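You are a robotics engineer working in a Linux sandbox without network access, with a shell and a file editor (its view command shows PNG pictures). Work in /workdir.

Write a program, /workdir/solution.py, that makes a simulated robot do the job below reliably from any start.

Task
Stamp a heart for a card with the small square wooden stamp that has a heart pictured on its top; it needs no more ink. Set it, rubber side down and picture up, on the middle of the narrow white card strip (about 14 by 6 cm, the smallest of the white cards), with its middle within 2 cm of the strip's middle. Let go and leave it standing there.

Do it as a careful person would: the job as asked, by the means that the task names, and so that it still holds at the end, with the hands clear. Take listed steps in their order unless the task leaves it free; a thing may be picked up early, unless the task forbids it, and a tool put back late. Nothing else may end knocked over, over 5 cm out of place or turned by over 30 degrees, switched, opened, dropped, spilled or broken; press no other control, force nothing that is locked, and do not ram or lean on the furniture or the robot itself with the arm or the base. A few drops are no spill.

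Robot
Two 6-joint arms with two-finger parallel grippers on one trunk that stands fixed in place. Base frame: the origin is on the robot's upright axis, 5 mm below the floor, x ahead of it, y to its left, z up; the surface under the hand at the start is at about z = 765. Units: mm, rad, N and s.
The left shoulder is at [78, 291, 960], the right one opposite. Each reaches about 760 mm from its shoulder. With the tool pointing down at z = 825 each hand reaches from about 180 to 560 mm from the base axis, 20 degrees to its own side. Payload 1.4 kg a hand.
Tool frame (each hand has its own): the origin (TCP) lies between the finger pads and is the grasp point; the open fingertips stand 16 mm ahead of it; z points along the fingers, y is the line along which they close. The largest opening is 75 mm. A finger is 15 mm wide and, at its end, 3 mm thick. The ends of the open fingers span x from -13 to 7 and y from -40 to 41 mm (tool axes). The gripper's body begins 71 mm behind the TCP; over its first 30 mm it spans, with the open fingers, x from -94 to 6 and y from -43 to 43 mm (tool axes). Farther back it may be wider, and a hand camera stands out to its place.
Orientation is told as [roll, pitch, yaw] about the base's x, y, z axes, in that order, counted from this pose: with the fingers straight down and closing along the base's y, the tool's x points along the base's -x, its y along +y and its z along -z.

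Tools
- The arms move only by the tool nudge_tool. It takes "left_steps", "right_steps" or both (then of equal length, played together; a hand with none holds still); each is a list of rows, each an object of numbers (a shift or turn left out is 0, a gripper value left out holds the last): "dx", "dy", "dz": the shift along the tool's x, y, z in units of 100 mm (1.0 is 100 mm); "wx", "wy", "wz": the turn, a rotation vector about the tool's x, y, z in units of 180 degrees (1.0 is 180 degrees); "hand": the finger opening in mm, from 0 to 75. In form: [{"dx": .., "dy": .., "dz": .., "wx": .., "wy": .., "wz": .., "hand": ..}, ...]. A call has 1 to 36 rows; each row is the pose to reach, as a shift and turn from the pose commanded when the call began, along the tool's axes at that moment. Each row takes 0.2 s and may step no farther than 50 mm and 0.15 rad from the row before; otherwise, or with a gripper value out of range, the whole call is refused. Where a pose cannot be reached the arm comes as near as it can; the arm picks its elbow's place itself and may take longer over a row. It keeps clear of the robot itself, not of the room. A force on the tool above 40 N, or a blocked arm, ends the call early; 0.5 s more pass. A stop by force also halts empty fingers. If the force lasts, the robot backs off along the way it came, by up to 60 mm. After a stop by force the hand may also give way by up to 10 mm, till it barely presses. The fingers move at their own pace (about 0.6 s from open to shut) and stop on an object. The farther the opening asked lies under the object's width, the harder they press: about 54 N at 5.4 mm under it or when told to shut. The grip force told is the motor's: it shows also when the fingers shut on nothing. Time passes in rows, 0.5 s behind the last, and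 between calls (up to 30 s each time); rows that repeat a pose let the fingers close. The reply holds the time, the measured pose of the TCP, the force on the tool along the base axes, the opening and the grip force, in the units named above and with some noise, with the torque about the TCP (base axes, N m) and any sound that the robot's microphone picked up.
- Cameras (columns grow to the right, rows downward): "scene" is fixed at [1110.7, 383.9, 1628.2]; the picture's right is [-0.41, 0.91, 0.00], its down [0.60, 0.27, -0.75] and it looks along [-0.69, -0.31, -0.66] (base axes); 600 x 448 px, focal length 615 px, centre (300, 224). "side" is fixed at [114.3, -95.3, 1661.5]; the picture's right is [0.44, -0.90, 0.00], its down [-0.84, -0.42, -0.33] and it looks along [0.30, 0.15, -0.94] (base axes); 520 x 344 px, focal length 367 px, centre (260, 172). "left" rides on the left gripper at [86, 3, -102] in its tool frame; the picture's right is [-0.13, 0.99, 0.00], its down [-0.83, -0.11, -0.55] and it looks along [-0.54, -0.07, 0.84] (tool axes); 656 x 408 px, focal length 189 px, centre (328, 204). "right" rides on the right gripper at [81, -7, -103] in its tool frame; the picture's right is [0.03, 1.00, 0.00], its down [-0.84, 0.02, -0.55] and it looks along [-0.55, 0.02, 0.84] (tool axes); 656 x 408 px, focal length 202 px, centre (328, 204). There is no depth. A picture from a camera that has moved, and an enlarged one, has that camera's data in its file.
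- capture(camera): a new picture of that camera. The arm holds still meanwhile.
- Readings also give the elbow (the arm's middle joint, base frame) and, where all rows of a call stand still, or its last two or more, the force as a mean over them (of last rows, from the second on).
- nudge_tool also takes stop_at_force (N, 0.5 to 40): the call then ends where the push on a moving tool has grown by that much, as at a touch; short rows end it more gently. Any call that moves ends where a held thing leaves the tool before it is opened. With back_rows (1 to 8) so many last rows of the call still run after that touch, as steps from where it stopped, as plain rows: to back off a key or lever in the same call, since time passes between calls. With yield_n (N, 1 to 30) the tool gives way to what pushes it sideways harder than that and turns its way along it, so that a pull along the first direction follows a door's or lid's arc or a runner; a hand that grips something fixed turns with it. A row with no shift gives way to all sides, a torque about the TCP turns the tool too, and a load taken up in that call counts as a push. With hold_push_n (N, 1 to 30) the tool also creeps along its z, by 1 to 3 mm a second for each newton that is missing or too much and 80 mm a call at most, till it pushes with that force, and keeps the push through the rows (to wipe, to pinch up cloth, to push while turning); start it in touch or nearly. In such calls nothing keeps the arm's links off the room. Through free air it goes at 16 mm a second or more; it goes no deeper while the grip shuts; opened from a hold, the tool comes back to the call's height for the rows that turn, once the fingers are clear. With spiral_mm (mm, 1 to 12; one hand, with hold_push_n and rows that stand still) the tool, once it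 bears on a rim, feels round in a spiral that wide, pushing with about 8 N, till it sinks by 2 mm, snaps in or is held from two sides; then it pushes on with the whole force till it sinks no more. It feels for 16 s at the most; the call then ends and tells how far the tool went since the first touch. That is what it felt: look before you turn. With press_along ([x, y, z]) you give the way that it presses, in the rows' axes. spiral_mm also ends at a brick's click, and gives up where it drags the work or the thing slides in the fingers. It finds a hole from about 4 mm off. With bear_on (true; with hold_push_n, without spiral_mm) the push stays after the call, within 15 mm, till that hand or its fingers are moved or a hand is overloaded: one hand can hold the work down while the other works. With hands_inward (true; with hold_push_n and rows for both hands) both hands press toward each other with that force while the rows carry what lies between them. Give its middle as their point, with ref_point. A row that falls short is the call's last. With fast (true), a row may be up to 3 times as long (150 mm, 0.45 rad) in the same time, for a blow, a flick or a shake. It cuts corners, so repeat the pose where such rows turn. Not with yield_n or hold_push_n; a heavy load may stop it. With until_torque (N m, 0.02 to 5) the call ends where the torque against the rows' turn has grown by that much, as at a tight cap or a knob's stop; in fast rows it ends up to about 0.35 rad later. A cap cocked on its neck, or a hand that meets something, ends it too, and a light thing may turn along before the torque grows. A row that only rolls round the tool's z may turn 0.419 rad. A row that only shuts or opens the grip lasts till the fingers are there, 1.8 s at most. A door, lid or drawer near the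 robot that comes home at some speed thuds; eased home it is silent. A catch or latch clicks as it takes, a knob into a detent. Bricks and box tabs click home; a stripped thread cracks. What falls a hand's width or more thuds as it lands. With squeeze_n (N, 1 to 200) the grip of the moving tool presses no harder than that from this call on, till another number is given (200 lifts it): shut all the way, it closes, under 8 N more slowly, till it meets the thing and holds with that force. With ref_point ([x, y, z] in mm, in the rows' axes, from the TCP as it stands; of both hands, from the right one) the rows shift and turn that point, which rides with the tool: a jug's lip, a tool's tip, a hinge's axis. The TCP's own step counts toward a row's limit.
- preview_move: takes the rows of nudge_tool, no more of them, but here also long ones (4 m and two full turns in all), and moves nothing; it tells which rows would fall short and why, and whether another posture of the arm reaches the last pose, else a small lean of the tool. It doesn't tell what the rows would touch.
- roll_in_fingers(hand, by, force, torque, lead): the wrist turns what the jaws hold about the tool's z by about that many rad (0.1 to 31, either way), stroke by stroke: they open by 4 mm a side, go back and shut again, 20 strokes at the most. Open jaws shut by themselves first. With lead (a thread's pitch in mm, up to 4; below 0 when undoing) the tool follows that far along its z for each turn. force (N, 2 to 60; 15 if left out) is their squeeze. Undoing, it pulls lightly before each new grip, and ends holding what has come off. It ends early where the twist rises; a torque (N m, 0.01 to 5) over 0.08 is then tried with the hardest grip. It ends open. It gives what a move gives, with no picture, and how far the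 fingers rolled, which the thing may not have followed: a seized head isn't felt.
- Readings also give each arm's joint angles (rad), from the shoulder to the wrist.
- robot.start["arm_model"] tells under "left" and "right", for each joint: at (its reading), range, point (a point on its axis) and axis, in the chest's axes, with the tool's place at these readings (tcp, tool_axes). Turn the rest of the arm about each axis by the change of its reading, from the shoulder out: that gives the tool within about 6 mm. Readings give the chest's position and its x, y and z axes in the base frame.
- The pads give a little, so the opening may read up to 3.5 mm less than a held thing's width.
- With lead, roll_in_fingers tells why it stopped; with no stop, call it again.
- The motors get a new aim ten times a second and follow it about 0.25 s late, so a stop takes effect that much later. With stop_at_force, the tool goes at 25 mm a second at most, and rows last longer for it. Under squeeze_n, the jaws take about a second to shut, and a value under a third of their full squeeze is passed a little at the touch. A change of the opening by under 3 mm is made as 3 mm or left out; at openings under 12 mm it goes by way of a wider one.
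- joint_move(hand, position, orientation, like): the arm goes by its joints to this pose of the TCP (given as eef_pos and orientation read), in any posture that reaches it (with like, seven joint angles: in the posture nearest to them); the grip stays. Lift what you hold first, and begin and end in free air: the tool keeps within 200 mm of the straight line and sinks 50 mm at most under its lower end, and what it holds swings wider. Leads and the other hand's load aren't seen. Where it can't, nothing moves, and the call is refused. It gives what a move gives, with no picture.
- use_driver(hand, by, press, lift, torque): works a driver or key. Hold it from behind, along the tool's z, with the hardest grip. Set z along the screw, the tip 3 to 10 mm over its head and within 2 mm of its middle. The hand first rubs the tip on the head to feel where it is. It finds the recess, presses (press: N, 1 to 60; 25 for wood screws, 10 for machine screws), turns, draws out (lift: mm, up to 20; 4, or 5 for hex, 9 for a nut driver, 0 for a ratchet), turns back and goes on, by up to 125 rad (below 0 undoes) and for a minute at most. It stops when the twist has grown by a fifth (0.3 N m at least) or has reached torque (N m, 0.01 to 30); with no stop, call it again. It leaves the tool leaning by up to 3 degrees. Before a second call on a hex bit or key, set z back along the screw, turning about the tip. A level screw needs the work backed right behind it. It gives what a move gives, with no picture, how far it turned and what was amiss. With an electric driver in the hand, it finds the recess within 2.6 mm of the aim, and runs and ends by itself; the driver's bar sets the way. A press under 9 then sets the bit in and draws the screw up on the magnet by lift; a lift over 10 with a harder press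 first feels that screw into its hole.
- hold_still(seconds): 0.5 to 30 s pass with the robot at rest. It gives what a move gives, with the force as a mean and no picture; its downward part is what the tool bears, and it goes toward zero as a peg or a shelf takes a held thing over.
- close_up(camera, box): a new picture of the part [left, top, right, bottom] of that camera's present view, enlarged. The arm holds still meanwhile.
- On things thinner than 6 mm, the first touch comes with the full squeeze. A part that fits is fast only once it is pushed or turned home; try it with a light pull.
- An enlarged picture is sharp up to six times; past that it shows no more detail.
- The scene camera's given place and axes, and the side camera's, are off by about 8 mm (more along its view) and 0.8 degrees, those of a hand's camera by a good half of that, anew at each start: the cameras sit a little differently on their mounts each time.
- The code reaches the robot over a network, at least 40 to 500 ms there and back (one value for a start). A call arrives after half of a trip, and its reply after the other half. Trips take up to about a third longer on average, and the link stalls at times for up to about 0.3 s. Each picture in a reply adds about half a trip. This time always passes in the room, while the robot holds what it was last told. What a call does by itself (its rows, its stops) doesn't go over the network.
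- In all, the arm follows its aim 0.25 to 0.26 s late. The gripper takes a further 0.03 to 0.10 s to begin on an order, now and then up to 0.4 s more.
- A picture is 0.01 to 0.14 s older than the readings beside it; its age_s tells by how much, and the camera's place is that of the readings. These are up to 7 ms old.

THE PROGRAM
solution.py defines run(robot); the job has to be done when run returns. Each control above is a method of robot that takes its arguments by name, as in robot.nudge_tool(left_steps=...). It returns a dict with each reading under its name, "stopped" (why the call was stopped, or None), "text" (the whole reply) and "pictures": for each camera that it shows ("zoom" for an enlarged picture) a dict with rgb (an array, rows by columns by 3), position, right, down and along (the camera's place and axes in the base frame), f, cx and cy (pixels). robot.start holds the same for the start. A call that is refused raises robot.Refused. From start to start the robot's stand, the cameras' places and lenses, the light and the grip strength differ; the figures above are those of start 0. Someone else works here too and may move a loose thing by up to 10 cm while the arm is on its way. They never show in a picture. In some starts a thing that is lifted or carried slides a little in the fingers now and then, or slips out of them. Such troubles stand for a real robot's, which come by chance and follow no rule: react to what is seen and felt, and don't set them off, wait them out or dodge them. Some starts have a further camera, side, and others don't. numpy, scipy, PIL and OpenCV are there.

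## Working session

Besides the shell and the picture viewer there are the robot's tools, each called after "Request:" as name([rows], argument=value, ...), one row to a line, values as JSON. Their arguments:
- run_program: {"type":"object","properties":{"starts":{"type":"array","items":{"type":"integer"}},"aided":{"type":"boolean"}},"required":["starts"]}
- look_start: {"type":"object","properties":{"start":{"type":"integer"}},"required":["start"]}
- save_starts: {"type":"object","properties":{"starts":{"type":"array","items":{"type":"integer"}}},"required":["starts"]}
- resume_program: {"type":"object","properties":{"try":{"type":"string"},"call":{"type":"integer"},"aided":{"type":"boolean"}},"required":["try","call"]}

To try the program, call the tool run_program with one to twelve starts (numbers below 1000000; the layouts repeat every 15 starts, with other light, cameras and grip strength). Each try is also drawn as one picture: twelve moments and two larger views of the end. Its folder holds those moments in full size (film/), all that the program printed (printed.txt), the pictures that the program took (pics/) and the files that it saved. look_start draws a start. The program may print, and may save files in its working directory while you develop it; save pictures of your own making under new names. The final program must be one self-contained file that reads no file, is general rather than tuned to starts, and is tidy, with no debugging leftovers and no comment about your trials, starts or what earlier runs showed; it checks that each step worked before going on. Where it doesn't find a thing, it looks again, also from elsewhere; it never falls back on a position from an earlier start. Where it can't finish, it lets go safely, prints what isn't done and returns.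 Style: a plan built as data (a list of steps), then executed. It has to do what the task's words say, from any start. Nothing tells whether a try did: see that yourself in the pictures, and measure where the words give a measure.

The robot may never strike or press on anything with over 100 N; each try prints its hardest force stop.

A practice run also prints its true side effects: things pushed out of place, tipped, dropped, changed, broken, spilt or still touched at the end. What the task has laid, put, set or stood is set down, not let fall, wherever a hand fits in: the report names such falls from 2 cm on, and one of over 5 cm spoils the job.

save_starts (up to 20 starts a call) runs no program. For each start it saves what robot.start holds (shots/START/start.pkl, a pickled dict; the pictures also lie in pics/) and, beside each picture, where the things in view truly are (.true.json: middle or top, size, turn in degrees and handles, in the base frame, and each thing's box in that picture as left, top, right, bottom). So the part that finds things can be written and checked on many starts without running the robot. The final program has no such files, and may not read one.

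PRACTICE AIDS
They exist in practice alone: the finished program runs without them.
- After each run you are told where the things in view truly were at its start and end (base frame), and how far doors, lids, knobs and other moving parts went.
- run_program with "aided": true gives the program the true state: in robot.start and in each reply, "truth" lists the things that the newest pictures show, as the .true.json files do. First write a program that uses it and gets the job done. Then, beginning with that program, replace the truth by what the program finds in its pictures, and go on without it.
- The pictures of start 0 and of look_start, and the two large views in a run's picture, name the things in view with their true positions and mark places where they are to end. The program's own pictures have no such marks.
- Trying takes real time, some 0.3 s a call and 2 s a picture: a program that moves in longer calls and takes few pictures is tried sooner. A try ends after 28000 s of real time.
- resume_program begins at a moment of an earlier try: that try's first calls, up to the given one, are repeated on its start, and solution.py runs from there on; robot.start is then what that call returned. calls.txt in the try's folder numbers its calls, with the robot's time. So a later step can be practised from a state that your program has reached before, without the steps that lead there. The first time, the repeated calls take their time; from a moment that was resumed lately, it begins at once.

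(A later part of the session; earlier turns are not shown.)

View /workdir/runs/018_start45003/film.png

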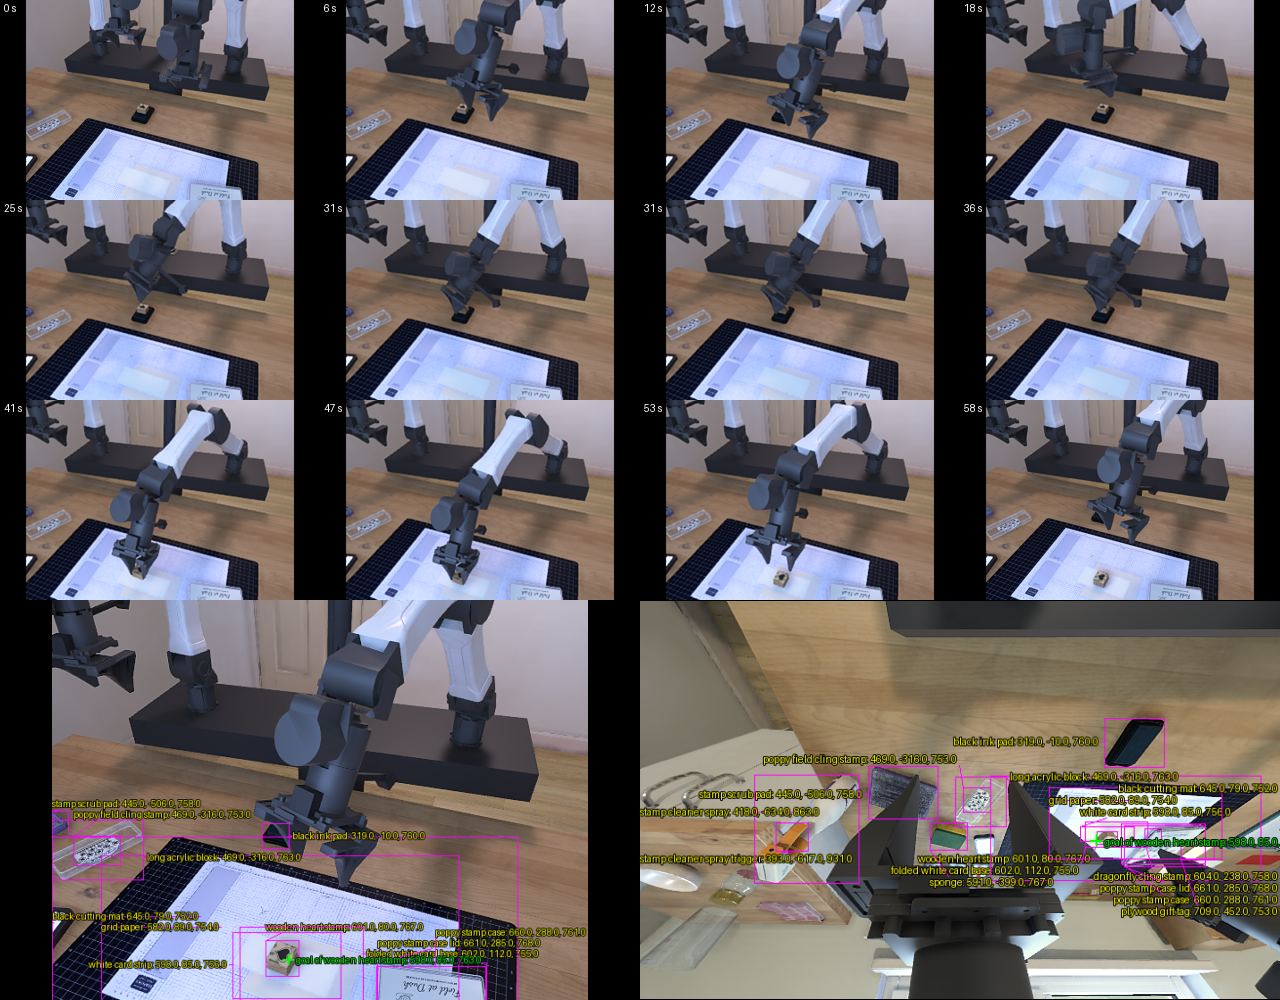

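Request:
run_program(starts=[45008,45010,45012,45014])

```text
start 45008: the program ran to its end; ended at 54 s after 51 calls; force stops 0; side effects: none; picture: runs/019_start45008/film.png
truly, at the start (base frame, mm): wooden heart stamp middle [290.0, 51.0, 790.0], turned -86.0 degrees; white card strip middle [552.0, 187.0, 766.0], its own corners [[520.0, 255.0, 767.0], [527.0, 115.0, 766.0], [585.0, 119.0, 767.0], [577.0, 258.0, 767.0]], 100% lying open; black ink pad middle [290.0, 51.0, 770.0], turned -86.0 degrees; grid paper middle [536.0, 188.0, 764.0], its own corners [[380.0, 392.0, 764.0], [413.0, -38.0, 764.0], [691.0, -17.0, 764.0], [659.0, 414.0, 764.0]], 100% lying open; folded white card base middle [552.0, 213.0, 765.0], its own corners [[496.0, 279.0, 766.0], [506.0, 140.0, 766.0], [506.0, 140.0, 765.0], [496.0, 279.0, 765.0]], 52% lying open; black cutting mat middle [598.0, 188.0, 763.0], turned -86.0 degrees; poppy stamp case lid middle [583.0, 394.0, 778.0], turned to -0.0 degrees (shut 0.0, open 184.0); long acrylic block middle [473.0, -208.0, 773.0], turned -27.0 degrees; poppy field cling stamp middle [473.0, -209.0, 763.0], turned 153.0 degrees; poppy stamp case middle [582.0, 397.0, 771.0], turned -75.0 degrees
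truly, at the end (base frame, mm): wooden heart stamp middle [556.0, 190.0, 777.0], turned 4.0 degrees; white card strip middle [553.0, 186.0, 766.0], its own corners [[520.0, 254.0, 767.0], [528.0, 115.0, 767.0], [585.0, 118.0, 766.0], [577.0, 257.0, 767.0]], 100% lying open; grid paper middle [536.0, 188.0, 764.0], its own corners [[380.0, 392.0, 764.0], [413.0, -38.0, 764.0], [692.0, -17.0, 764.0], [659.0, 414.0, 764.0]], 100% lying open; folded white card base middle [552.0, 213.0, 765.0], its own corners [[496.0, 279.0, 766.0], [506.0, 140.0, 766.0], [506.0, 140.0, 765.0], [496.0, 279.0, 765.0]], 52% lying open; black cutting mat middle [598.0, 188.0, 763.0], turned -86.0 degrees; dragonfly cling stamp middle [534.0, 338.0, 768.0], turned -75.0 degrees; poppy stamp case lid middle [583.0, 394.0, 778.0], turned to -0.0 degrees (shut 0.0, open 184.0); poppy stamp case middle [582.0, 397.0, 771.0], turned -75.0 degrees; stamp cleaner spray trigger middle [454.0, -538.0, 941.0], turned to -0.0 degrees (shut 0.0, open 20.0); black ink pad middle [289.0, 51.0, 770.0], turned -86.0 degrees; stamp scrub pad middle [484.0, -411.0, 769.0], turned -112.0 degrees; stamp cleaner spray middle [482.0, -551.0, 873.0], turned -26.0 degrees; long acrylic block middle [473.0, -208.0, 773.0], turned -27.0 degrees; poppy field cling stamp middle [473.0, -209.0, 763.0], turned 153.0 degrees; plywood gift tag middle [605.0, 567.0, 763.0], turned 7.0 degrees; sponge middle [623.0, -299.0, 777.0]
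truly, parts that move: poppy stamp case lid turns from 0 (shut) to 184 (open) degrees: -0 at the start, -0 to -0 on the way, -0 at the end; stamp cleaner spray trigger turns from 0 (shut) to 20 (open) degrees: -0 at the start, -0 to -0 on the way, -0 at the end
The stamp stands 7.3 mm from the middle of the strip.

start 45010: the program ran to its end; ended at 54 s after 53 calls; force stops 0; side effects: none; picture: runs/019_start45010/film.png
truly, at the start (base frame, mm): wooden heart stamp middle [355.0, 27.0, 784.0], turned -88.0 degrees; white card strip middle [623.0, 152.0, 759.0], its own corners [[593.0, 221.0, 760.0], [595.0, 81.0, 760.0], [652.0, 82.0, 760.0], [651.0, 222.0, 760.0]], 100% lying open; black ink pad middle [355.0, 27.0, 763.0], turned -88.0 degrees; long acrylic block middle [543.0, -255.0, 766.0], turned -117.0 degrees; poppy field cling stamp middle [543.0, -255.0, 756.0], turned 63.0 degrees; grid paper middle [606.0, 153.0, 758.0], its own corners [[460.0, 365.0, 758.0], [474.0, -67.0, 758.0], [753.0, -58.0, 758.0], [739.0, 374.0, 758.0]], 100% lying open; folded white card base middle [624.0, 178.0, 758.0], its own corners [[571.0, 247.0, 759.0], [575.0, 107.0, 759.0], [575.0, 107.0, 758.0], [571.0, 247.0, 758.0]], 52% lying open; black cutting mat middle [669.0, 151.0, 756.0], turned -88.0 degrees; poppy stamp case lid middle [662.0, 358.0, 771.0], turned to -0.0 degrees (shut 0.0, open 184.0); poppy stamp case middle [662.0, 360.0, 764.0], turned -77.0 degrees; black ink pad lid middle [708.0, -211.0, 761.0], turned -106.0 degrees; stamp scrub pad middle [547.0, -441.0, 762.0], turned -61.0 degrees
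truly, at the end (base frame, mm): wooden heart stamp middle [623.0, 152.0, 771.0], turned 0.0 degrees; white card strip middle [623.0, 152.0, 759.0], its own corners [[593.0, 221.0, 760.0], [595.0, 81.0, 760.0], [652.0, 82.0, 760.0], [651.0, 222.0, 760.0]], 100% lying open; grid paper middle [606.0, 153.0, 758.0], its own corners [[460.0, 365.0, 758.0], [474.0, -67.0, 758.0], [753.0, -58.0, 758.0], [739.0, 374.0, 758.0]], 100% lying open; folded white card base middle [624.0, 178.0, 758.0], its own corners [[571.0, 247.0, 759.0], [575.0, 107.0, 759.0], [575.0, 107.0, 758.0], [571.0, 247.0, 758.0]], 52% lying open; black cutting mat middle [669.0, 151.0, 756.0], turned -88.0 degrees; dragonfly cling stamp middle [611.0, 304.0, 761.0], turned -77.0 degrees; poppy stamp case lid middle [662.0, 358.0, 771.0], turned to -0.0 degrees (shut 0.0, open 184.0); poppy stamp case middle [662.0, 360.0, 764.0], turned -77.0 degrees; black ink pad middle [354.0, 27.0, 763.0], turned -88.0 degrees; stamp cleaner spray trigger middle [494.0, -568.0, 935.0], turned to -0.0 degrees (shut 0.0, open 20.0); long acrylic block middle [543.0, -255.0, 766.0], turned -117.0 degrees; stamp scrub pad middle [547.0, -441.0, 762.0], turned -61.0 degrees; poppy field cling stamp middle [543.0, -255.0, 756.0], turned 63.0 degrees; stamp cleaner spray middle [521.0, -583.0, 867.0], turned -28.0 degrees; plywood gift tag middle [693.0, 529.0, 756.0], turned 5.0 degrees; wooden star stamp middle [958.0, 189.0, 766.0], turned -150.0 degrees
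truly, parts that move: poppy stamp case lid turns from 0 (shut) to 184 (open) degrees: -0 at the start, -0 to -0 on the way, -0 at the end; stamp cleaner spray trigger turns from 0 (shut) to 20 (open) degrees: -0 at the start, -0 to -0 on the way, -0 at the end
The stamp stands 1.8 mm from the middle of the strip.

start 45012: the program ran to its end; ended at 68 s after 51 calls; force stops 0; side effects: none; picture: runs/019_start45012/film.png
truly, at the start (base frame, mm): wooden heart stamp middle [315.0, -68.0, 790.0], turned -93.0 degrees; white card strip middle [593.0, 32.0, 765.0], its own corners [[570.0, 104.0, 766.0], [559.0, -35.0, 765.0], [616.0, -40.0, 766.0], [627.0, 100.0, 766.0]], 100% lying open; black ink pad middle [315.0, -68.0, 769.0], turned -93.0 degrees; grid paper middle [577.0, 35.0, 763.0], its own corners [[449.0, 259.0, 763.0], [425.0, -172.0, 763.0], [704.0, -188.0, 763.0], [728.0, 243.0, 763.0]], 100% lying open; long acrylic block middle [458.0, -356.0, 772.0], turned -143.0 degrees; folded white card base middle [597.0, 59.0, 764.0], its own corners [[549.0, 132.0, 765.0], [541.0, -8.0, 765.0], [541.0, -8.0, 764.0], [549.0, 132.0, 764.0]], 52% lying open; poppy field cling stamp middle [457.0, -356.0, 762.0], turned 37.0 degrees; poppy stamp case lid middle [651.0, 234.0, 777.0], turned to -0.0 degrees (shut 0.0, open 184.0); poppy stamp case middle [650.0, 237.0, 770.0], turned -82.0 degrees; black cutting mat middle [639.0, 28.0, 762.0], turned -93.0 degrees
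truly, at the end (base frame, mm): wooden heart stamp middle [593.0, 30.0, 777.0], turned -5.0 degrees; white card strip middle [593.0, 32.0, 765.0], its own corners [[570.0, 104.0, 766.0], [559.0, -35.0, 766.0], [616.0, -40.0, 766.0], [627.0, 100.0, 766.0]], 100% lying open; grid paper middle [577.0, 35.0, 763.0], its own corners [[449.0, 259.0, 763.0], [425.0, -172.0, 763.0], [704.0, -188.0, 763.0], [728.0, 243.0, 763.0]], 100% lying open; folded white card base middle [597.0, 59.0, 764.0], its own corners [[549.0, 132.0, 765.0], [541.0, -8.0, 765.0], [541.0, -8.0, 764.0], [549.0, 132.0, 764.0]], 52% lying open; black cutting mat middle [639.0, 28.0, 762.0], turned -93.0 degrees; dragonfly cling stamp middle [595.0, 185.0, 767.0], turned -82.0 degrees; poppy stamp case lid middle [651.0, 234.0, 777.0], turned to -0.0 degrees (shut 0.0, open 184.0); poppy stamp case middle [650.0, 237.0, 770.0], turned -82.0 degrees; black ink pad middle [314.0, -68.0, 769.0], turned -93.0 degrees; long acrylic block middle [458.0, -356.0, 772.0], turned -143.0 degrees; poppy field cling stamp middle [457.0, -356.0, 762.0], turned 37.0 degrees; stamp cleaner spray trigger middle [401.0, -674.0, 941.0], turned to -0.0 degrees (shut 0.0, open 20.0); stamp scrub pad middle [465.0, -563.0, 768.0], turned -94.0 degrees; plywood gift tag middle [696.0, 402.0, 762.0], turned 0.0 degrees; stamp cleaner spray middle [427.0, -690.0, 873.0], turned -33.0 degrees; wooden star stamp middle [938.0, 51.0, 772.0], turned -130.0 degrees
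truly, parts that move: poppy stamp case lid turns from 0 (shut) to 184 (open) degrees: -0 at the start, -0 to -0 on the way, -0 at the end; stamp cleaner spray trigger turns from 0 (shut) to 20 (open) degrees: -0 at the start, -0 to -0 on the way, -0 at the end
The stamp stands 2.8 mm from the middle of the strip.

start 45014: the program ran to its end; ended at 78 s after 60 calls; force stops 0; side effects: none; picture: runs/019_start45014/film.png
truly, at the start (base frame, mm): wooden heart stamp middle [353.0, -5.0, 798.0], turned -95.0 degrees; white card strip middle [634.0, 84.0, 774.0], its own corners [[614.0, 157.0, 774.0], [598.0, 18.0, 774.0], [655.0, 12.0, 774.0], [671.0, 150.0, 775.0]], 100% lying open; black ink pad middle [353.0, -5.0, 778.0], turned -95.0 degrees; long acrylic block middle [481.0, -297.0, 781.0], turned -141.0 degrees; poppy field cling stamp middle [481.0, -297.0, 771.0], turned 39.0 degrees; grid paper middle [618.0, 88.0, 772.0], its own corners [[499.0, 316.0, 772.0], [459.0, -114.0, 772.0], [737.0, -140.0, 772.0], [778.0, 290.0, 772.0]], 100% lying open; folded white card base middle [639.0, 111.0, 773.0], its own corners [[594.0, 185.0, 774.0], [581.0, 46.0, 774.0], [581.0, 46.0, 772.0], [594.0, 185.0, 772.0]], 52% lying open; black cutting mat middle [680.0, 78.0, 770.0], turned -95.0 degrees
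truly, at the end (base frame, mm): wooden heart stamp middle [639.0, 81.0, 785.0], turned -95.0 degrees; white card strip middle [635.0, 84.0, 774.0], its own corners [[614.0, 157.0, 775.0], [600.0, 18.0, 774.0], [656.0, 12.0, 774.0], [671.0, 151.0, 775.0]], 100% lying open; grid paper middle [618.0, 88.0, 772.0], its own corners [[499.0, 316.0, 772.0], [459.0, -114.0, 772.0], [737.0, -140.0, 772.0], [778.0, 290.0, 772.0]], 100% lying open; folded white card base middle [639.0, 111.0, 773.0], its own corners [[594.0, 185.0, 774.0], [581.0, 46.0, 774.0], [581.0, 46.0, 772.0], [594.0, 185.0, 772.0]], 52% lying open; black cutting mat middle [680.0, 78.0, 770.0], turned -95.0 degrees; dragonfly cling stamp middle [642.0, 237.0, 776.0], turned -84.0 degrees; poppy stamp case lid middle [700.0, 284.0, 786.0], turned to -0.0 degrees (shut 0.0, open 184.0); poppy stamp case middle [699.0, 287.0, 779.0], turned -84.0 degrees; black ink pad middle [352.0, -4.0, 778.0], turned -95.0 degrees; stamp cleaner spray trigger middle [415.0, -614.0, 949.0], turned to -0.0 degrees (shut 0.0, open 20.0); long acrylic block middle [481.0, -297.0, 781.0], turned -141.0 degrees; poppy field cling stamp middle [481.0, -297.0, 771.0], turned 39.0 degrees; stamp scrub pad middle [470.0, -488.0, 776.0], turned -52.0 degrees; stamp cleaner spray middle [440.0, -631.0, 881.0], turned -35.0 degrees; plywood gift tag middle [730.0, 449.0, 771.0], turned 16.0 degrees; wooden fern stamp middle [968.0, 9.0, 780.0], turned -112.0 degrees
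truly, parts that move: poppy stamp case lid turns from 0 (shut) to 184 (open) degrees: -0 at the start, -0 to -0 on the way, -0 at the end; stamp cleaner spray trigger turns from 0 (shut) to 20 (open) degrees: -0 at the start, -0 to -0 on the way, -0 at the end
The stamp stands 10.3 mm from the middle of the strip.
```

View /workdir/runs/019_start45014/film.png

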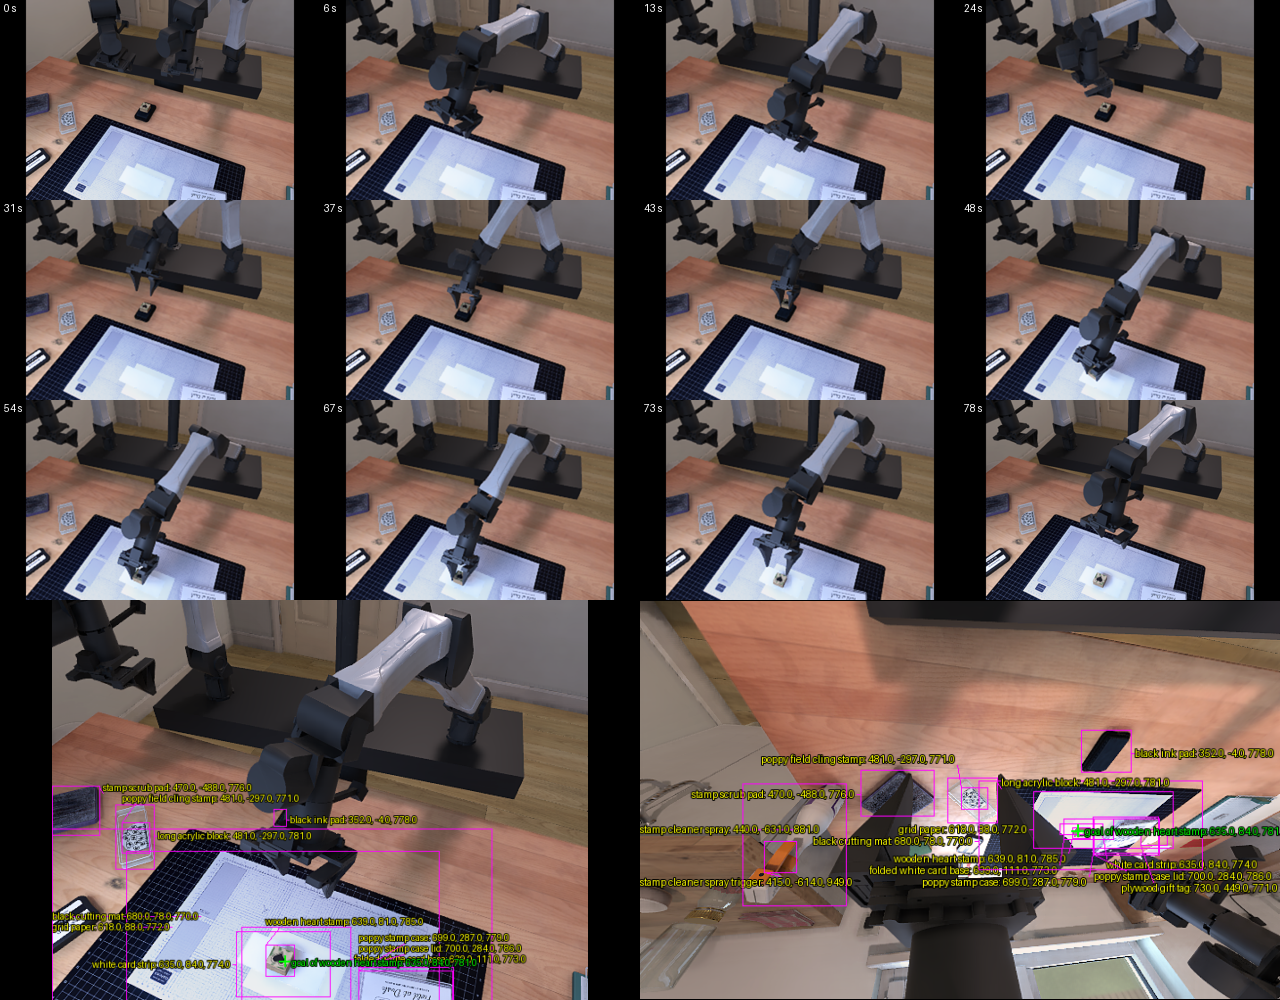

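```bash
cd /workdir && cat runs/019_start45014/printed.txt; cut -c1-140 runs/019_start45014/calls.txt; for d in runs/*_start450*; do echo "$d: $(tr '\n' '|' < $d/printed.txt)"; done
```

```text
The stamp stands 10.3 mm from the middle of the strip.
1 0.2 s capture
2 1.0 s capture
3 3.9 s nudge_tool
4 6.3 s nudge_tool
5 6.7 s capture
6 7.4 s close_up
7 13.1 s nudge_tool
8 13.4 s close_up
9 16.1 s nudge_tool
10 16.5 s close_up
11 18.1 s nudge_tool
12 18.5 s close_up
13 20.6 s nudge_tool
14 20.9 s capture
15 21.8 s close_up
16 23.6 s nudge_tool
17 24.0 s close_up
18 25.2 s preview_move
19 25.6 s preview_move
20 26.0 s preview_move
21 26.3 s preview_move
22 26.7 s preview_move
23 27.1 s preview_move
24 27.4 s preview_move
25 30.6 s nudge_tool
26 32.1 s nudge_tool
27 32.4 s close_up
28 34.9 s nudge_tool
29 35.2 s close_up
30 37.2 s nudge_tool
31 37.6 s close_up
32 40.3 s nudge_tool
33 41.7 s nudge_tool
34 43.0 s nudge_tool
35 43.4 s preview_move
36 43.8 s preview_move
37 47.8 s nudge_tool
38 48.1 s close_up
39 49.3 s close_up
40 51.1 s preview_move
41 52.4 s nudge_tool
42 52.8 s close_up
43 54.0 s close_up
44 55.7 s preview_move
45 56.8 s nudge_tool
46 57.1 s close_up
47 58.3 s close_up
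48 61.1 s nudge_tool
49 62.8 s nudge_tool
50 64.5 s nudge_tool
51 64.9 s close_up
52 66.8 s nudge_tool
53 67.9 s nudge_tool
54 69.6 s nudge_tool
55 71.5 s nudge_tool
56 72.5 s nudge_tool
57 74.0 s nudge_tool
58 75.9 s nudge_tool
59 76.3 s close_up
60 77.4 s close_up
runs/017_start45002: The stamp stands 2.0 mm from the middle of the strip.|
runs/017_start45005: The stamp stands 2.2 mm from the middle of the strip.|
runs/017_start45007: The stamp stands 3.9 mm from the middle of the strip.|
runs/017_start45009: The stamp stands 6.5 mm from the middle of the strip.|
runs/017_start45011: The stamp stands 4.3 mm from the middle of the strip.|
runs/017_start45013: The stamp stands 3.9 mm from the middle of the strip.|
runs/018_start45000: The stamp stands 3.6 mm from the middle of the strip.|
runs/018_start45001: The stamp stands 2.7 mm from the middle of the strip.|
runs/018_start45003: The stamp stands 4.1 mm from the middle of the strip.|
runs/018_start45004: The stamp stands 3.2 mm from the middle of the strip.|
runs/018_start45006: The stamp stands 4.3 mm from the middle of the strip.|
runs/019_start45008: The stamp stands 7.3 mm from the middle of the strip.|
runs/019_start45010: The stamp stands 1.8 mm from the middle of the strip.|
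runs/019_start45012: The stamp stands 2.8 mm from the middle of the strip.|
runs/019_start45014: The stamp stands 10.3 mm from the middle of the strip.|
```

```bash
cd /workdir && sed -n 440,972p solution.py
```

```text
    grey = blur(cv2.cvtColor(view.rgb, cv2.COLOR_RGB2GRAY), 1)
    dark = cv2.threshold(grey, 0, 1, cv2.THRESH_BINARY_INV + cv2.THRESH_OTSU)[1]
    labels = ndimage.label(ndimage.binary_opening(dark, iterations=3))[0]
    spots = np.argwhere(labels)[:, ::-1]
    if not len(spots):
        return None
    outward = unit(view.project(tips).mean(0) - view.project(roots).mean(0))
    found = []
    for root in view.project(roots):
        column, row = spots[np.linalg.norm(spots - root, axis=1).argmin()]
        finger = np.argwhere(labels == labels[row, column])[:, ::-1]
        found.append(finger[finger @ outward > (finger @ outward).max() - 3].mean(0))
    return np.array(found) if np.linalg.norm(found[0] - found[1]) > 50 else None


# ---------------------------------------------------------------- the arms

class Setback(Exception):
    """A step did not work."""


class StripLost(Setback):
    """A step did not work, and the strip has to be looked for anew."""


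def tool_axes(yaw, tilt):
    """Fingers leaning from straight down toward the heading yaw, and closing level."""
    return Rotation.from_euler("yz", [-tilt, yaw]).as_matrix() @ POINTING_DOWN


def enlarge(robot, camera, view, points):
    """A close picture of the part of view that holds these points."""
    pixels = view.project(points)
    low = np.clip(pixels.min(0), 0, view.size - 30)
    high = np.clip(pixels.max(0), low + 30, view.size)
    return View(robot.close_up(camera=camera, box=[int(edge) for edge in (*low, *high)])["pictures"]["zoom"])


class Arm:
    """One arm with its camera. Places that it sees are right in relation to its own fingers."""

    def __init__(self, robot, side, readings):
        self.robot, self.side, self.readings = robot, side, readings
        self.shoulder = np.array(robot.start["arm_model"][side]["point"][0])
        self.commanded = self.read_axes
        self.mount = View(robot.start["pictures"][side]).shift(self.read_axes.T, self.position, np.zeros(3))
        self.lean = np.zeros(3)

    @property
    def position(self):
        return np.array(self.readings[f"{self.side}_eef_pos"], float)

    @property
    def gap(self):
        return self.readings[f"{self.side}_finger_gap"]

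    @property
    def read_axes(self):
        return Rotation.from_euler("xyz", self.readings[f"{self.side}_orientation"]).as_matrix() @ POINTING_DOWN

    @property
    def axes(self):
        """The tool's true axes: the error of the reading swings round with the arm."""
        return turn(turn(UP * self.bearing(self.position)) @ self.lean) @ self.read_axes

    def bearing(self, point):
        return heading(point - self.shoulder)

    def to_tool(self, thing):
        return thing._replace(centre=(thing.centre - self.position) @ self.axes, axes=self.axes.T @ thing.axes)

    def from_tool(self, thing):
        return thing._replace(centre=self.position + self.axes @ thing.centre, axes=self.axes @ thing.axes)

    def fingertips(self, back=0.0):
        """Both tips, or the points that far back along the fingers."""
        x, y, z = FINGERTIP
        return self.position + np.array([[x, sign * (y + self.gap / 2), z - back] for sign in (1, -1)]) @ self.axes.T

    def row(self, position, axes, share=1.0):
        shift = (position - self.position) @ self.commanded * share / 100
        swing = Rotation.from_matrix(self.axes.T @ axes).as_rotvec() * share / np.pi
        return dict(zip(("dx", "dy", "dz", "wx", "wy", "wz"), map(float, (*shift, *swing))))

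    def can_reach(self, positions, axes):
        reply = self.robot.preview_move(**{f"{self.side}_steps": [self.row(at, axes) for at in positions]})
        return "fall short" not in reply["text"]

    def move(self, position, axes=None, pace=35.0, hand=None, **options):
        """Go straight to a pose, by pace mm a row, and there set the fingers' opening to hand."""
        axes = self.axes if axes is None else axes
        swing = self.axes.T @ axes
        distance, angle = np.linalg.norm(position - self.position), Rotation.from_matrix(swing).magnitude()
        count = int(max(distance / pace, angle / 0.11)) + 1
        rows = [self.row(position, axes, (k + 1) / count) for k in range(count)]
        if hand is not None:
            rows.append(dict(rows[-1], hand=hand))
        reply = self.robot.nudge_tool(**{f"{self.side}_steps": rows}, **options)
        self.readings.update(reply)
        whole = not reply["stopped"] and "out of reach" not in reply["text"]
        self.commanded = self.commanded @ swing if whole else self.read_axes
        if reply["stopped"]:
            raise Setback(f"the move was stopped: {reply['stopped']}")

    def rise_to(self, height, pace=20.0):
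        """Go straight up. The soft joints take up the first of it, so see that it has got there."""
        for _ in range(4):
            if self.position[2] > height - 4:
                return
            self.move(self.position + UP * (height - self.position[2]), pace=pace)

    def park(self):
        self.move(np.array([270.0, 1.2 * self.shoulder[1], DESK + 230]), tool_axes(0, 0))

    def posed(self, view):
        view.origin, view.axes = self.mount.origin, self.mount.axes
        return view.shift(self.axes, np.zeros(3), self.position)

    def look(self, points=None, level=0.0):
        """A picture, enlarged to these points if there are any. It may correct the tool's axes by up to level."""
        if points is None:
            view = View(self.robot.capture(camera=self.side)["pictures"][self.side])
        else:
            view = enlarge(self.robot, self.side, self.posed(copy(self.mount)), points)
        correction = levelling(view) if level else None
        if correction is not None:
            lean = turn(-UP * self.bearing(self.position)) @ Rotation.from_matrix(correction).as_rotvec()
            if np.linalg.norm(lean - self.lean) < level:
                self.lean = lean
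        return self.posed(view)

    def go_over(self, place, height, back=-30.0):
        """Hold the tool height above place and at least back short of it, with the camera on it."""
        distance, yaw = apart(place, self.shoulder), self.bearing(place)
        back = max(back, min(distance - 430, 90), distance - 620)
        tilt = max(0.0, min(back / 200, 0.45), (distance - back - 425) / 250)
        self.move(place - back * ahead(yaw) + UP * height, tool_axes(yaw, tilt))

    def mount_error(self, white):
        """How far off the camera's given place on the hand is, by the fingertips seen against a white place."""
        axes = tool_axes(self.bearing(white), np.clip((apart(white, self.shoulder) - 500) / 450, 0.1, 0.5))
        sight = axes @ (FINGERTIP * [1, 0, 1] - self.mount.origin)
        self.move(white + sight * 85 / sight[2] - axes[:, 2] * FINGERTIP[2], axes)
        tips, roots = self.fingertips(), self.fingertips(back=20)
        view = self.look(np.r_[corners(tips[0], axes, 24), corners(tips[1], axes, 24)])
        pixels = find_fingertips(view, tips, roots)
        if pixels is None:
            return None
        across = [np.eye(3) - np.outer(ray, ray) for ray in view.rays(pixels)]
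        error = np.linalg.solve(sum(across), sum(part @ (tip - view.origin) for part, tip in zip(across, tips)))
        return error @ self.axes if np.linalg.norm(error) < 22 else None


# ---------------------------------------------------------------- the job

TILTS = np.radians(np.arange(35, 54, 2))    # leans of the fingers: more reaches farther, but lowers the camera
CAMERA_HEIGHT = 24.0                # the least that the camera keeps over the stamp's foot
TIP_HEIGHT = 7.5                    # of the gripping fingertips over the stamp's foot
TIP_AHEAD = 5.0                     # and how far they reach past its middle
AJAR = 60.0                         # between the fingers as they come down around the stamp or leave it
SQUEEZE = 50.0
MOST_SLANT = 0.4                    # a stamp set down at up to this slant settles on its rubber
HOVER = 28.0                        # of the carried stamp over the strip
PRESS = 1.0                         # how far past the touch the stamp is set down
JOINT_PLAY = 35.0                   # of a move that the joints' friction may take up before the tool follows
BY_PAPER, BY_WOOD = 0.3, 0.05       # how far to trust a levelling: the grain of wood runs one way only
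CLEAR_MATCH = 0.7                   # score from which a sighting of the strip is beyond doubt
GOOD_ENOUGH = 16.0                  # between the stamp's middle and the strip's


class Job:
    """The steps of the job, and what has been seen so far."""

    def __init__(self, robot):
        readings = dict(robot.start)
        self.robot = robot
        self.arms = [Arm(robot, side, readings) for side in ("left", "right")]
        self.arm = None         # the arm that does the work
        self.sighted = set()    # arms whose fingertips have been sighted
        self.strip = None
        self.stamp = None       # where it was last seen standing
        self.held = None        # how it sits in the fingers, in the tool's frame
        self.grasp_yaw = None   # heading of the fingers when they took it
        self.misses = 0         # approaches since the last one that got around the stamp

    # -------- helpers

    def choose_arm(self, place):
        """Work with the arm nearer to place and put the other aside."""
        arm, other = sorted(self.arms, key=lambda arm: apart(place, arm.shoulder) - 25 * (arm is self.arm))
        if arm is not self.arm:
            other.park()
            self.arm = arm

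    def grips(self):
        return STAMP[:2].min() - 6 < self.arm.gap < STAMP[:2].max() + 4

    def safe_tilts(self):
        """The leans that keep the hand's camera clear of the desk."""
        camera = self.arm.mount.origin - FINGERTIP
        return [tilt for tilt in TILTS if TIP_HEIGHT + tool_axes(0, tilt)[2] @ camera > CAMERA_HEIGHT] or [TILTS[0]]

    def needed_tilt(self):
        """The least lean with which the fingers get over the strip with some reach to spare."""
        yaw = self.arm.bearing(self.strip.centre)
        beyond = self.strip.centre + 12 * ahead(yaw) + UP * (HOVER + STAMP[2])
        tilts = self.safe_tilts()
        return next((tilt for tilt in tilts if self.arm.can_reach([beyond], tool_axes(yaw, tilt))), tilts[-1])

    def may_hold_strip(self, place):
        """Whether place is about within reach, and no farther from the last sighting than things get moved."""
        in_reach = min(apart(place, arm.shoulder) for arm in self.arms) < 720
        return in_reach and (not self.strip or apart(place, self.strip.centre) < 140)

    def see_strip(self, near, reach, yaw=None):
        """The best match with the strip around near, if it lies where and as high as the strip may; or None."""
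        view = self.arm.look(circle(near, reach - 15), level=BY_PAPER)
        stamp = self.arm.from_tool(self.held) if self.held else self.stamp
        if stamp:
            view.hide(corners(stamp.centre, stamp.axes, STAMP + 10))
        strip = find_strip(view, near, reach, yaw)
        if not strip or strip.score < 0.4 or not self.may_hold_strip(strip.centre):
            return None
        height, doubt = (self.strip.centre[2], 18) if self.strip else (DESK, 30)
        return strip if abs(strip.centre[2] - height) < doubt else None

    def see_strip_again(self):
        """A fair match will do where the strip was seen before; anywhere else it has to be a clear one."""
        for reach, yaw in ((125, heading(self.strip.axes[:, 0])), (190, None)):
            found = self.see_strip(self.strip.centre, reach, yaw)
            if found and (found.score > CLEAR_MATCH or apart(found.centre, self.strip.centre) < 18):
                return found
        return None

    def see_block(self, guess, reach, turns):
        view = self.arm.look(corners(guess.centre, guess.axes, STAMP + 2 * reach))
        return fit_block(view, guess, reach, turns)

    def see_held(self):
        """See how the stamp sits in the fingers now, and give its place in the room; or None."""
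        if not self.grips():
            raise Setback("the stamp has left the fingers")
        guess = self.arm.from_tool(self.held)
        for reach, most in ((12, 0.6), (22, 0.9)):
            pivots = [self.arm.axes[:, 1] * angle for angle in np.arange(-most, most + 0.01, 0.075)]
            stamp = self.see_block(guess, reach, pivots)
            if stamp:
                self.held = self.arm.to_tool(stamp)
                return stamp
        return None

    def grasp_point(self, axes, height=0.0):
        """Where the tool grips the stamp, or is that high on its way there."""
        forward = ahead(heading(axes[:, 2]))
        tips = self.stamp.centre + UP * (TIP_HEIGHT - STAMP[2] / 2) + TIP_AHEAD * forward
        return tips - axes @ (FINGERTIP * [1, 0, 1]) + height * (UP - forward / 4)

    def grasp_yaws(self, tilt):
        """The headings from which the fingers can take the stamp squarely, the handiest first."""
        def feasible(yaw):
            axes = tool_axes(yaw, tilt)
            return self.arm.can_reach([self.grasp_point(axes, 80), self.grasp_point(axes) - [12, 0, 12]], axes)

        yaws = heading(self.stamp.axes[:, 0]) + np.arange(4) * np.pi / 2
        awkwardness = np.abs(wrap(yaws - self.arm.bearing(self.stamp.centre)))
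        return list(filter(feasible, yaws[np.argsort(awkwardness)[:3]]))

    def standing_point(self, place, axes):
        """Where the tool is, with these axes, when the held stamp just touches place."""
        centre, lie = axes @ self.held.centre, axes @ self.held.axes
        block = corners(centre + lie[:, 2] * RUBBER / 2, lie, STAMP - UP * RUBBER)
        rubber = corners(centre, lie, STAMP * [0.5, 0.5, 1])
        return place - np.r_[centre[:2], np.r_[block, rubber][:, 2].min()]

    def level_tilt(self):
        """The lean of the fingers that holds the stamp level."""
        up = self.held.axes[:, 2]
        return np.arctan2(-up[0], -up[2])

    def hover_pose(self):
        """A pose that holds the stamp over the strip's middle, as level and as square with it as the arm allows."""
        most = self.safe_tilts()[-1]
        least = np.clip(self.level_tilt(), 0.3, most)
        bearing = self.arm.bearing(self.strip.centre)
        squared = bearing + wrap(heading(self.strip.axes[:, 0]) - bearing, np.pi / 2)
        options = [(squared, least, 0, 22)] + [(bearing, tilt, 0, 8) for tilt in np.arange(least, most, 0.035)]
        for yaw, tilt, short, spare in options + [(bearing, most, 3, 4), (bearing, most, 8, 2)]:
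            axes = tool_axes(yaw, tilt)
            position = self.standing_point(self.strip.centre, axes) + UP * HOVER - short * ahead(bearing)
            settles = abs(tilt - self.level_tilt()) < MOST_SLANT
            if settles and self.arm.can_reach([position + spare * ahead(bearing)], axes):
                return position, axes
        raise StripLost("the strip is out of reach with this grip")

    def lower(self, floor, margin):
        """Sink in ever smaller steps to within margin of floor. Gives the way left: none, if the tool is held up."""
        arm, stuck = self.arm, 0.0
        while arm.position[2] > floor + margin + min(stuck, 3):
            height = arm.position[2] - floor
            step = height / 2 if height > 15 else np.clip(height - 4, 2, 4)
            arm.move(arm.position - UP * step, pace=max(step / 3, 3))
            sunk = floor + height - arm.position[2]
            stuck = stuck + step - sunk if sunk < step / 2 else 0.0
            if stuck > (JOINT_PLAY if height > 15 else 9):
                return 0.0
        return max(arm.position[2] - floor, 0.0)

    def put_down(self, place):
        """Lower the stamp onto place and open as it arrives, for cards slide under a stamp that bears on them."""
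        arm = self.arm
        way = self.lower(self.standing_point(place, arm.axes)[2], 15)
        if way:
            self.see_held()
            way = self.lower(self.standing_point(place, arm.axes)[2] - PRESS, 5)
        if not self.grips():
            raise Setback("the stamp has left the fingers")
        arm.move(arm.position - UP * way, pace=3, hand=AJAR)
        if arm.gap < AJAR - 8:
            raise Setback("the fingers did not open")
        self.note_release(place[2])

    def note_release(self, floor):
        """Expect the stamp to stand on floor, under where it was held."""
        stamp, self.held = self.arm.from_tool(self.held), None
        self.stamp = Found(np.r_[stamp.centre[:2], floor + STAMP[2] / 2], turn(UP * heading(stamp.axes[:, 0])), 0.0)

    def clear_hand(self):
        """Leave the hand open and up in free air; a stamp still in it is first put back where it stood."""
        arm = self.arm
        if arm is None:
            return
        if self.held and self.grips():
            axes = tool_axes(self.grasp_yaw, np.clip(self.level_tilt(), 0, self.safe_tilts()[-1]))
            place = self.stamp.centre - UP * STAMP[2] / 2
            target = self.standing_point(place, axes)
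            if apart(target, arm.position) > 10:
                arm.rise_to(target[2] + 15)
                arm.move(target + UP * 20, axes, pace=20)
            self.put_down(place)
        elif self.held:
            self.note_release(self.strip.centre[2])
        if arm.gap < AJAR - 8:
            arm.move(arm.position, hand=AJAR)
        arm.rise_to(DESK + 110)
        arm.move(arm.position, hand=OPEN)

    # -------- steps

    def locate_strip(self):
        """Look closely at each white place on the desk, from one vantage after another."""
        middle = np.array([560.0, 0.0, DESK])
        views = [arm.look(level=BY_PAPER) for arm in self.arms]
        places = [place for view in views for place in white_places(view, middle, 400)[:1]]
        first = self.strip.centre if self.strip else np.mean(places or [middle], axis=0)
        for vantage in (first, middle + [0, 200, 0], middle - [0, 200, 0]):
            self.choose_arm(vantage)
            self.arm.go_over(vantage, 170, back=90)
            places = [vantage] + white_places(self.arm.look(level=BY_PAPER), vantage, 300)
            for place in filter(self.may_hold_strip, places):
                if apart(place, vantage) > 60:
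                    self.arm.go_over(place, 170, back=90)
                rough = self.see_strip(place, 190)
                if not rough or rough.score < 0.5:
                    continue
                self.choose_arm(rough.centre)
                self.arm.go_over(rough.centre, 130, back=90)
                strip = self.see_strip(rough.centre, 130, heading(rough.axes[:, 0]))
                if strip and strip.score > CLEAR_MATCH - 0.15 * (apart(strip.centre, rough.centre) < 10):
                    self.strip = strip
                    return
        raise Setback("the narrow white strip is nowhere to be seen")

    def sight_fingertips(self):
        """Correct the camera's place on the hand, once two sightings against different backgrounds agree."""
        arm, errors = self.arm, []
        if arm in self.sighted:
            return
        for shift in product((-70, -20, 30), (30, -30, -90), (0,)):
            error = arm.mount_error(self.strip.centre + shift)
            if error is None:
                continue
            if any(np.linalg.norm(error - earlier) < 2 for earlier in errors):
                arm.mount.origin = arm.mount.origin + error
                self.strip = self.strip._replace(centre=self.strip.centre + arm.axes @ error)
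                self.sighted.add(arm)
                return
            errors.append(error)
        raise Setback("the fingertips do not show against the paper")

    def locate_stamp(self):
        """Pick out what may be the heart in a wide picture, and make sure of it from close above."""
        arm, top = self.arm, self.strip.centre[2] + STAMP[2] + 5
        vantages = [(380, 0), (380, 180), (380, -180), (550, 100), (550, -100)]
        if self.stamp:
            vantages.insert(0, self.stamp.centre[:2])
        for vantage in vantages:
            vantage = np.r_[vantage, top]
            arm.go_over(vantage, 150, back=20)
            for place in heart_places(arm.look(level=BY_WOOD), vantage, 220):
                rough = find_heart(arm.look(circle(place, 60)), place)
                if not rough:
                    continue
                place = rough.centre + UP * STAMP[2] / 2
                arm.go_over(np.r_[place[:2], top], 100, back=0)
                view = arm.look(circle(place, 60))
                stamp = find_heart(view, place)
                if stamp and fit_block(view, stamp, 3, [np.zeros(3)]):
                    self.stamp = stamp
                    return
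        raise Setback("no stamp with a heart on top is to be seen")

    def reach_for_stamp(self):
        """Come down around the stamp, leaning as the fingers must lean later to reach the strip."""
        arm, tilt = self.arm, self.needed_tilt()
        yaws = self.grasp_yaws(tilt)[:2]
        if not yaws:
            raise Setback("the stamp is out of reach")
        yaw = yaws[self.misses % len(yaws)]
        self.misses += 1
        arm.move(self.grasp_point(tool_axes(yaw, tilt), 80), tool_axes(yaw, tilt), hand=AJAR)
        for height, share in ((45, 1), (12, 1), (1, 1), (0, 0.7), (0, 0.6), (0, 0.5), (0, 0.5)):
            if height > 10:
                yaw += wrap(heading(self.stamp.axes[:, 0]) - yaw, np.pi / 2)
            axes = tool_axes(yaw, tilt) if height else arm.axes
            before, goal = arm.position, self.grasp_point(axes, height)
            arm.move(before + share * (goal - before), axes, pace=12)
            if arm.position[2] > goal[2] + 4 and abs(arm.position[2] - before[2]) < 1.2:
                arm.move(2 * arm.position - goal)
                raise Setback("something beside the stamp is in the way")
            stamp = self.see_block(self.stamp, 18 if height > 20 else 10, [UP * angle for angle in (0, -0.08, 0.08)])
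            if not stamp:
                raise Setback("the stamp is no longer where it was")
            self.stamp = stamp._replace(axes=turn(UP * heading(stamp.axes[:, 0])))
            error = np.abs((self.grasp_point(arm.axes) - arm.position) @ turn(UP * yaw))
            if (error < (4, 3, 2)).all():
                break
        if (error > (7, 6, 4)).any():
            raise Setback("the fingers did not get around the stamp")
        self.grasp_yaw, self.misses = yaw, 0

    def grip_and_lift(self):
        arm = self.arm
        arm.move(arm.position, hand=0, squeeze_n=SQUEEZE)
        if not self.grips():
            raise Setback(f"the fingers shut to {arm.gap} mm, which is not the stamp's width")
        self.held = arm.to_tool(self.stamp)
        lift = max(12, self.strip.centre[2] + HOVER - (self.stamp.centre[2] - STAMP[2] / 2))
        arm.rise_to(arm.position[2] + lift, pace=8)
        if not self.grips():
            raise Setback("the stamp did not come along")

    def carry_to_strip(self):
        """Carry the stamp low over the desk, and steer it over the strip's middle by sight."""
        self.arm.move(*self.hover_pose(), pace=20)
        for near_enough in (7, 7, 8, 9, 11, 13):
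            stamp = self.see_held()
            if not stamp:
                raise Setback("the stamp does not show squarely between the fingers")
            strip = self.see_strip_again()
            if not strip:
                raise StripLost("the strip is no longer where it was")
            self.strip = strip
            if apart(stamp.centre, strip.centre) < near_enough and stamp.axes[2, 2] > np.cos(MOST_SLANT):
                return
            position, axes = self.hover_pose()
            position[2] = max(position[2] - 10, self.arm.position[2])    # the arm sags where a joint turns back
            self.arm.move(position, axes, pace=20)
        raise Setback("the stamp did not come to rest over the strip's middle")

    def set_down(self):
        self.put_down(self.strip.centre)

    def draw_back(self):
        self.clear_hand()
        if self.arm.fingertips()[:, 2].min() < self.stamp.centre[2] + 40:
            raise Setback("the hand did not rise clear of the stamp")

    def inspect(self):
        """From clear above, measure that the stamp stands level on the strip's middle."""
        for height, back in ((130, 90), (100, 40), (170, 120)):
            self.arm.go_over(self.strip.centre, height, back)
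            stamp = self.see_block(self.stamp, 16, [UP * angle for angle in (0, -0.1, 0.1)])
            strip = stamp and self.see_strip_again()
            if strip:
                self.stamp, self.strip = stamp, strip
                eye = self.arm.posed(copy(self.arm.mount)).origin
                sight = stamp.centre - eye
                off = apart(eye + sight * (strip.centre[2] + STAMP[2] / 2 - eye[2]) / sight[2], strip.centre)
                if off > GOOD_ENOUGH or stamp.axes[2, 2] < np.cos(0.2):
                    raise Setback(f"the stamp leans or stands off the middle (by {off:.0f} mm)")
                print(f"The stamp stands {off:.1f} mm from the middle of the strip.")
                return
        raise Setback("stamp and strip are not to be seen together")


Step = namedtuple("Step", "name action otherwise")

PLAN = [
    Step("find the strip", Job.locate_strip, otherwise="find the strip"),
    Step("sight the fingertips", Job.sight_fingertips, otherwise="find the strip"),
    Step("find the stamp", Job.locate_stamp, otherwise="find the stamp"),
    Step("reach for the stamp", Job.reach_for_stamp, otherwise="find the stamp"),
    Step("grip and lift it", Job.grip_and_lift, otherwise="find the stamp"),
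    Step("carry it over the strip", Job.carry_to_strip, otherwise="find the stamp"),
    Step("set it down and let go", Job.set_down, otherwise="see that it stands on the middle"),
    Step("draw back", Job.draw_back, otherwise="see that it stands on the middle"),
    Step("see that it stands on the middle", Job.inspect, otherwise="find the stamp"),
]
MOST_SETBACKS = 6


def run(robot):
    job, names = Job(robot), [step.name for step in PLAN]
    troubles = (Setback, robot.Refused, ValueError, cv2.error)
    index = setbacks = 0
    while index < len(PLAN):
        step = PLAN[index]
        try:
            step.action(job)
            index += 1
        except troubles as trouble:
            print(f"Could not {step.name}: {trouble}")
            for _ in range(3):
                try:
                    job.clear_hand()
                    break
                except troubles as further:
                    print(f"Could not clear the hand: {further}")
            setbacks += 1
            if setbacks > MOST_SETBACKS:
                print("Not done: " + "; ".join(names[index:]) + ".")
                return
            index = 0 if isinstance(trouble, StripLost) else names.index(step.otherwise)
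```

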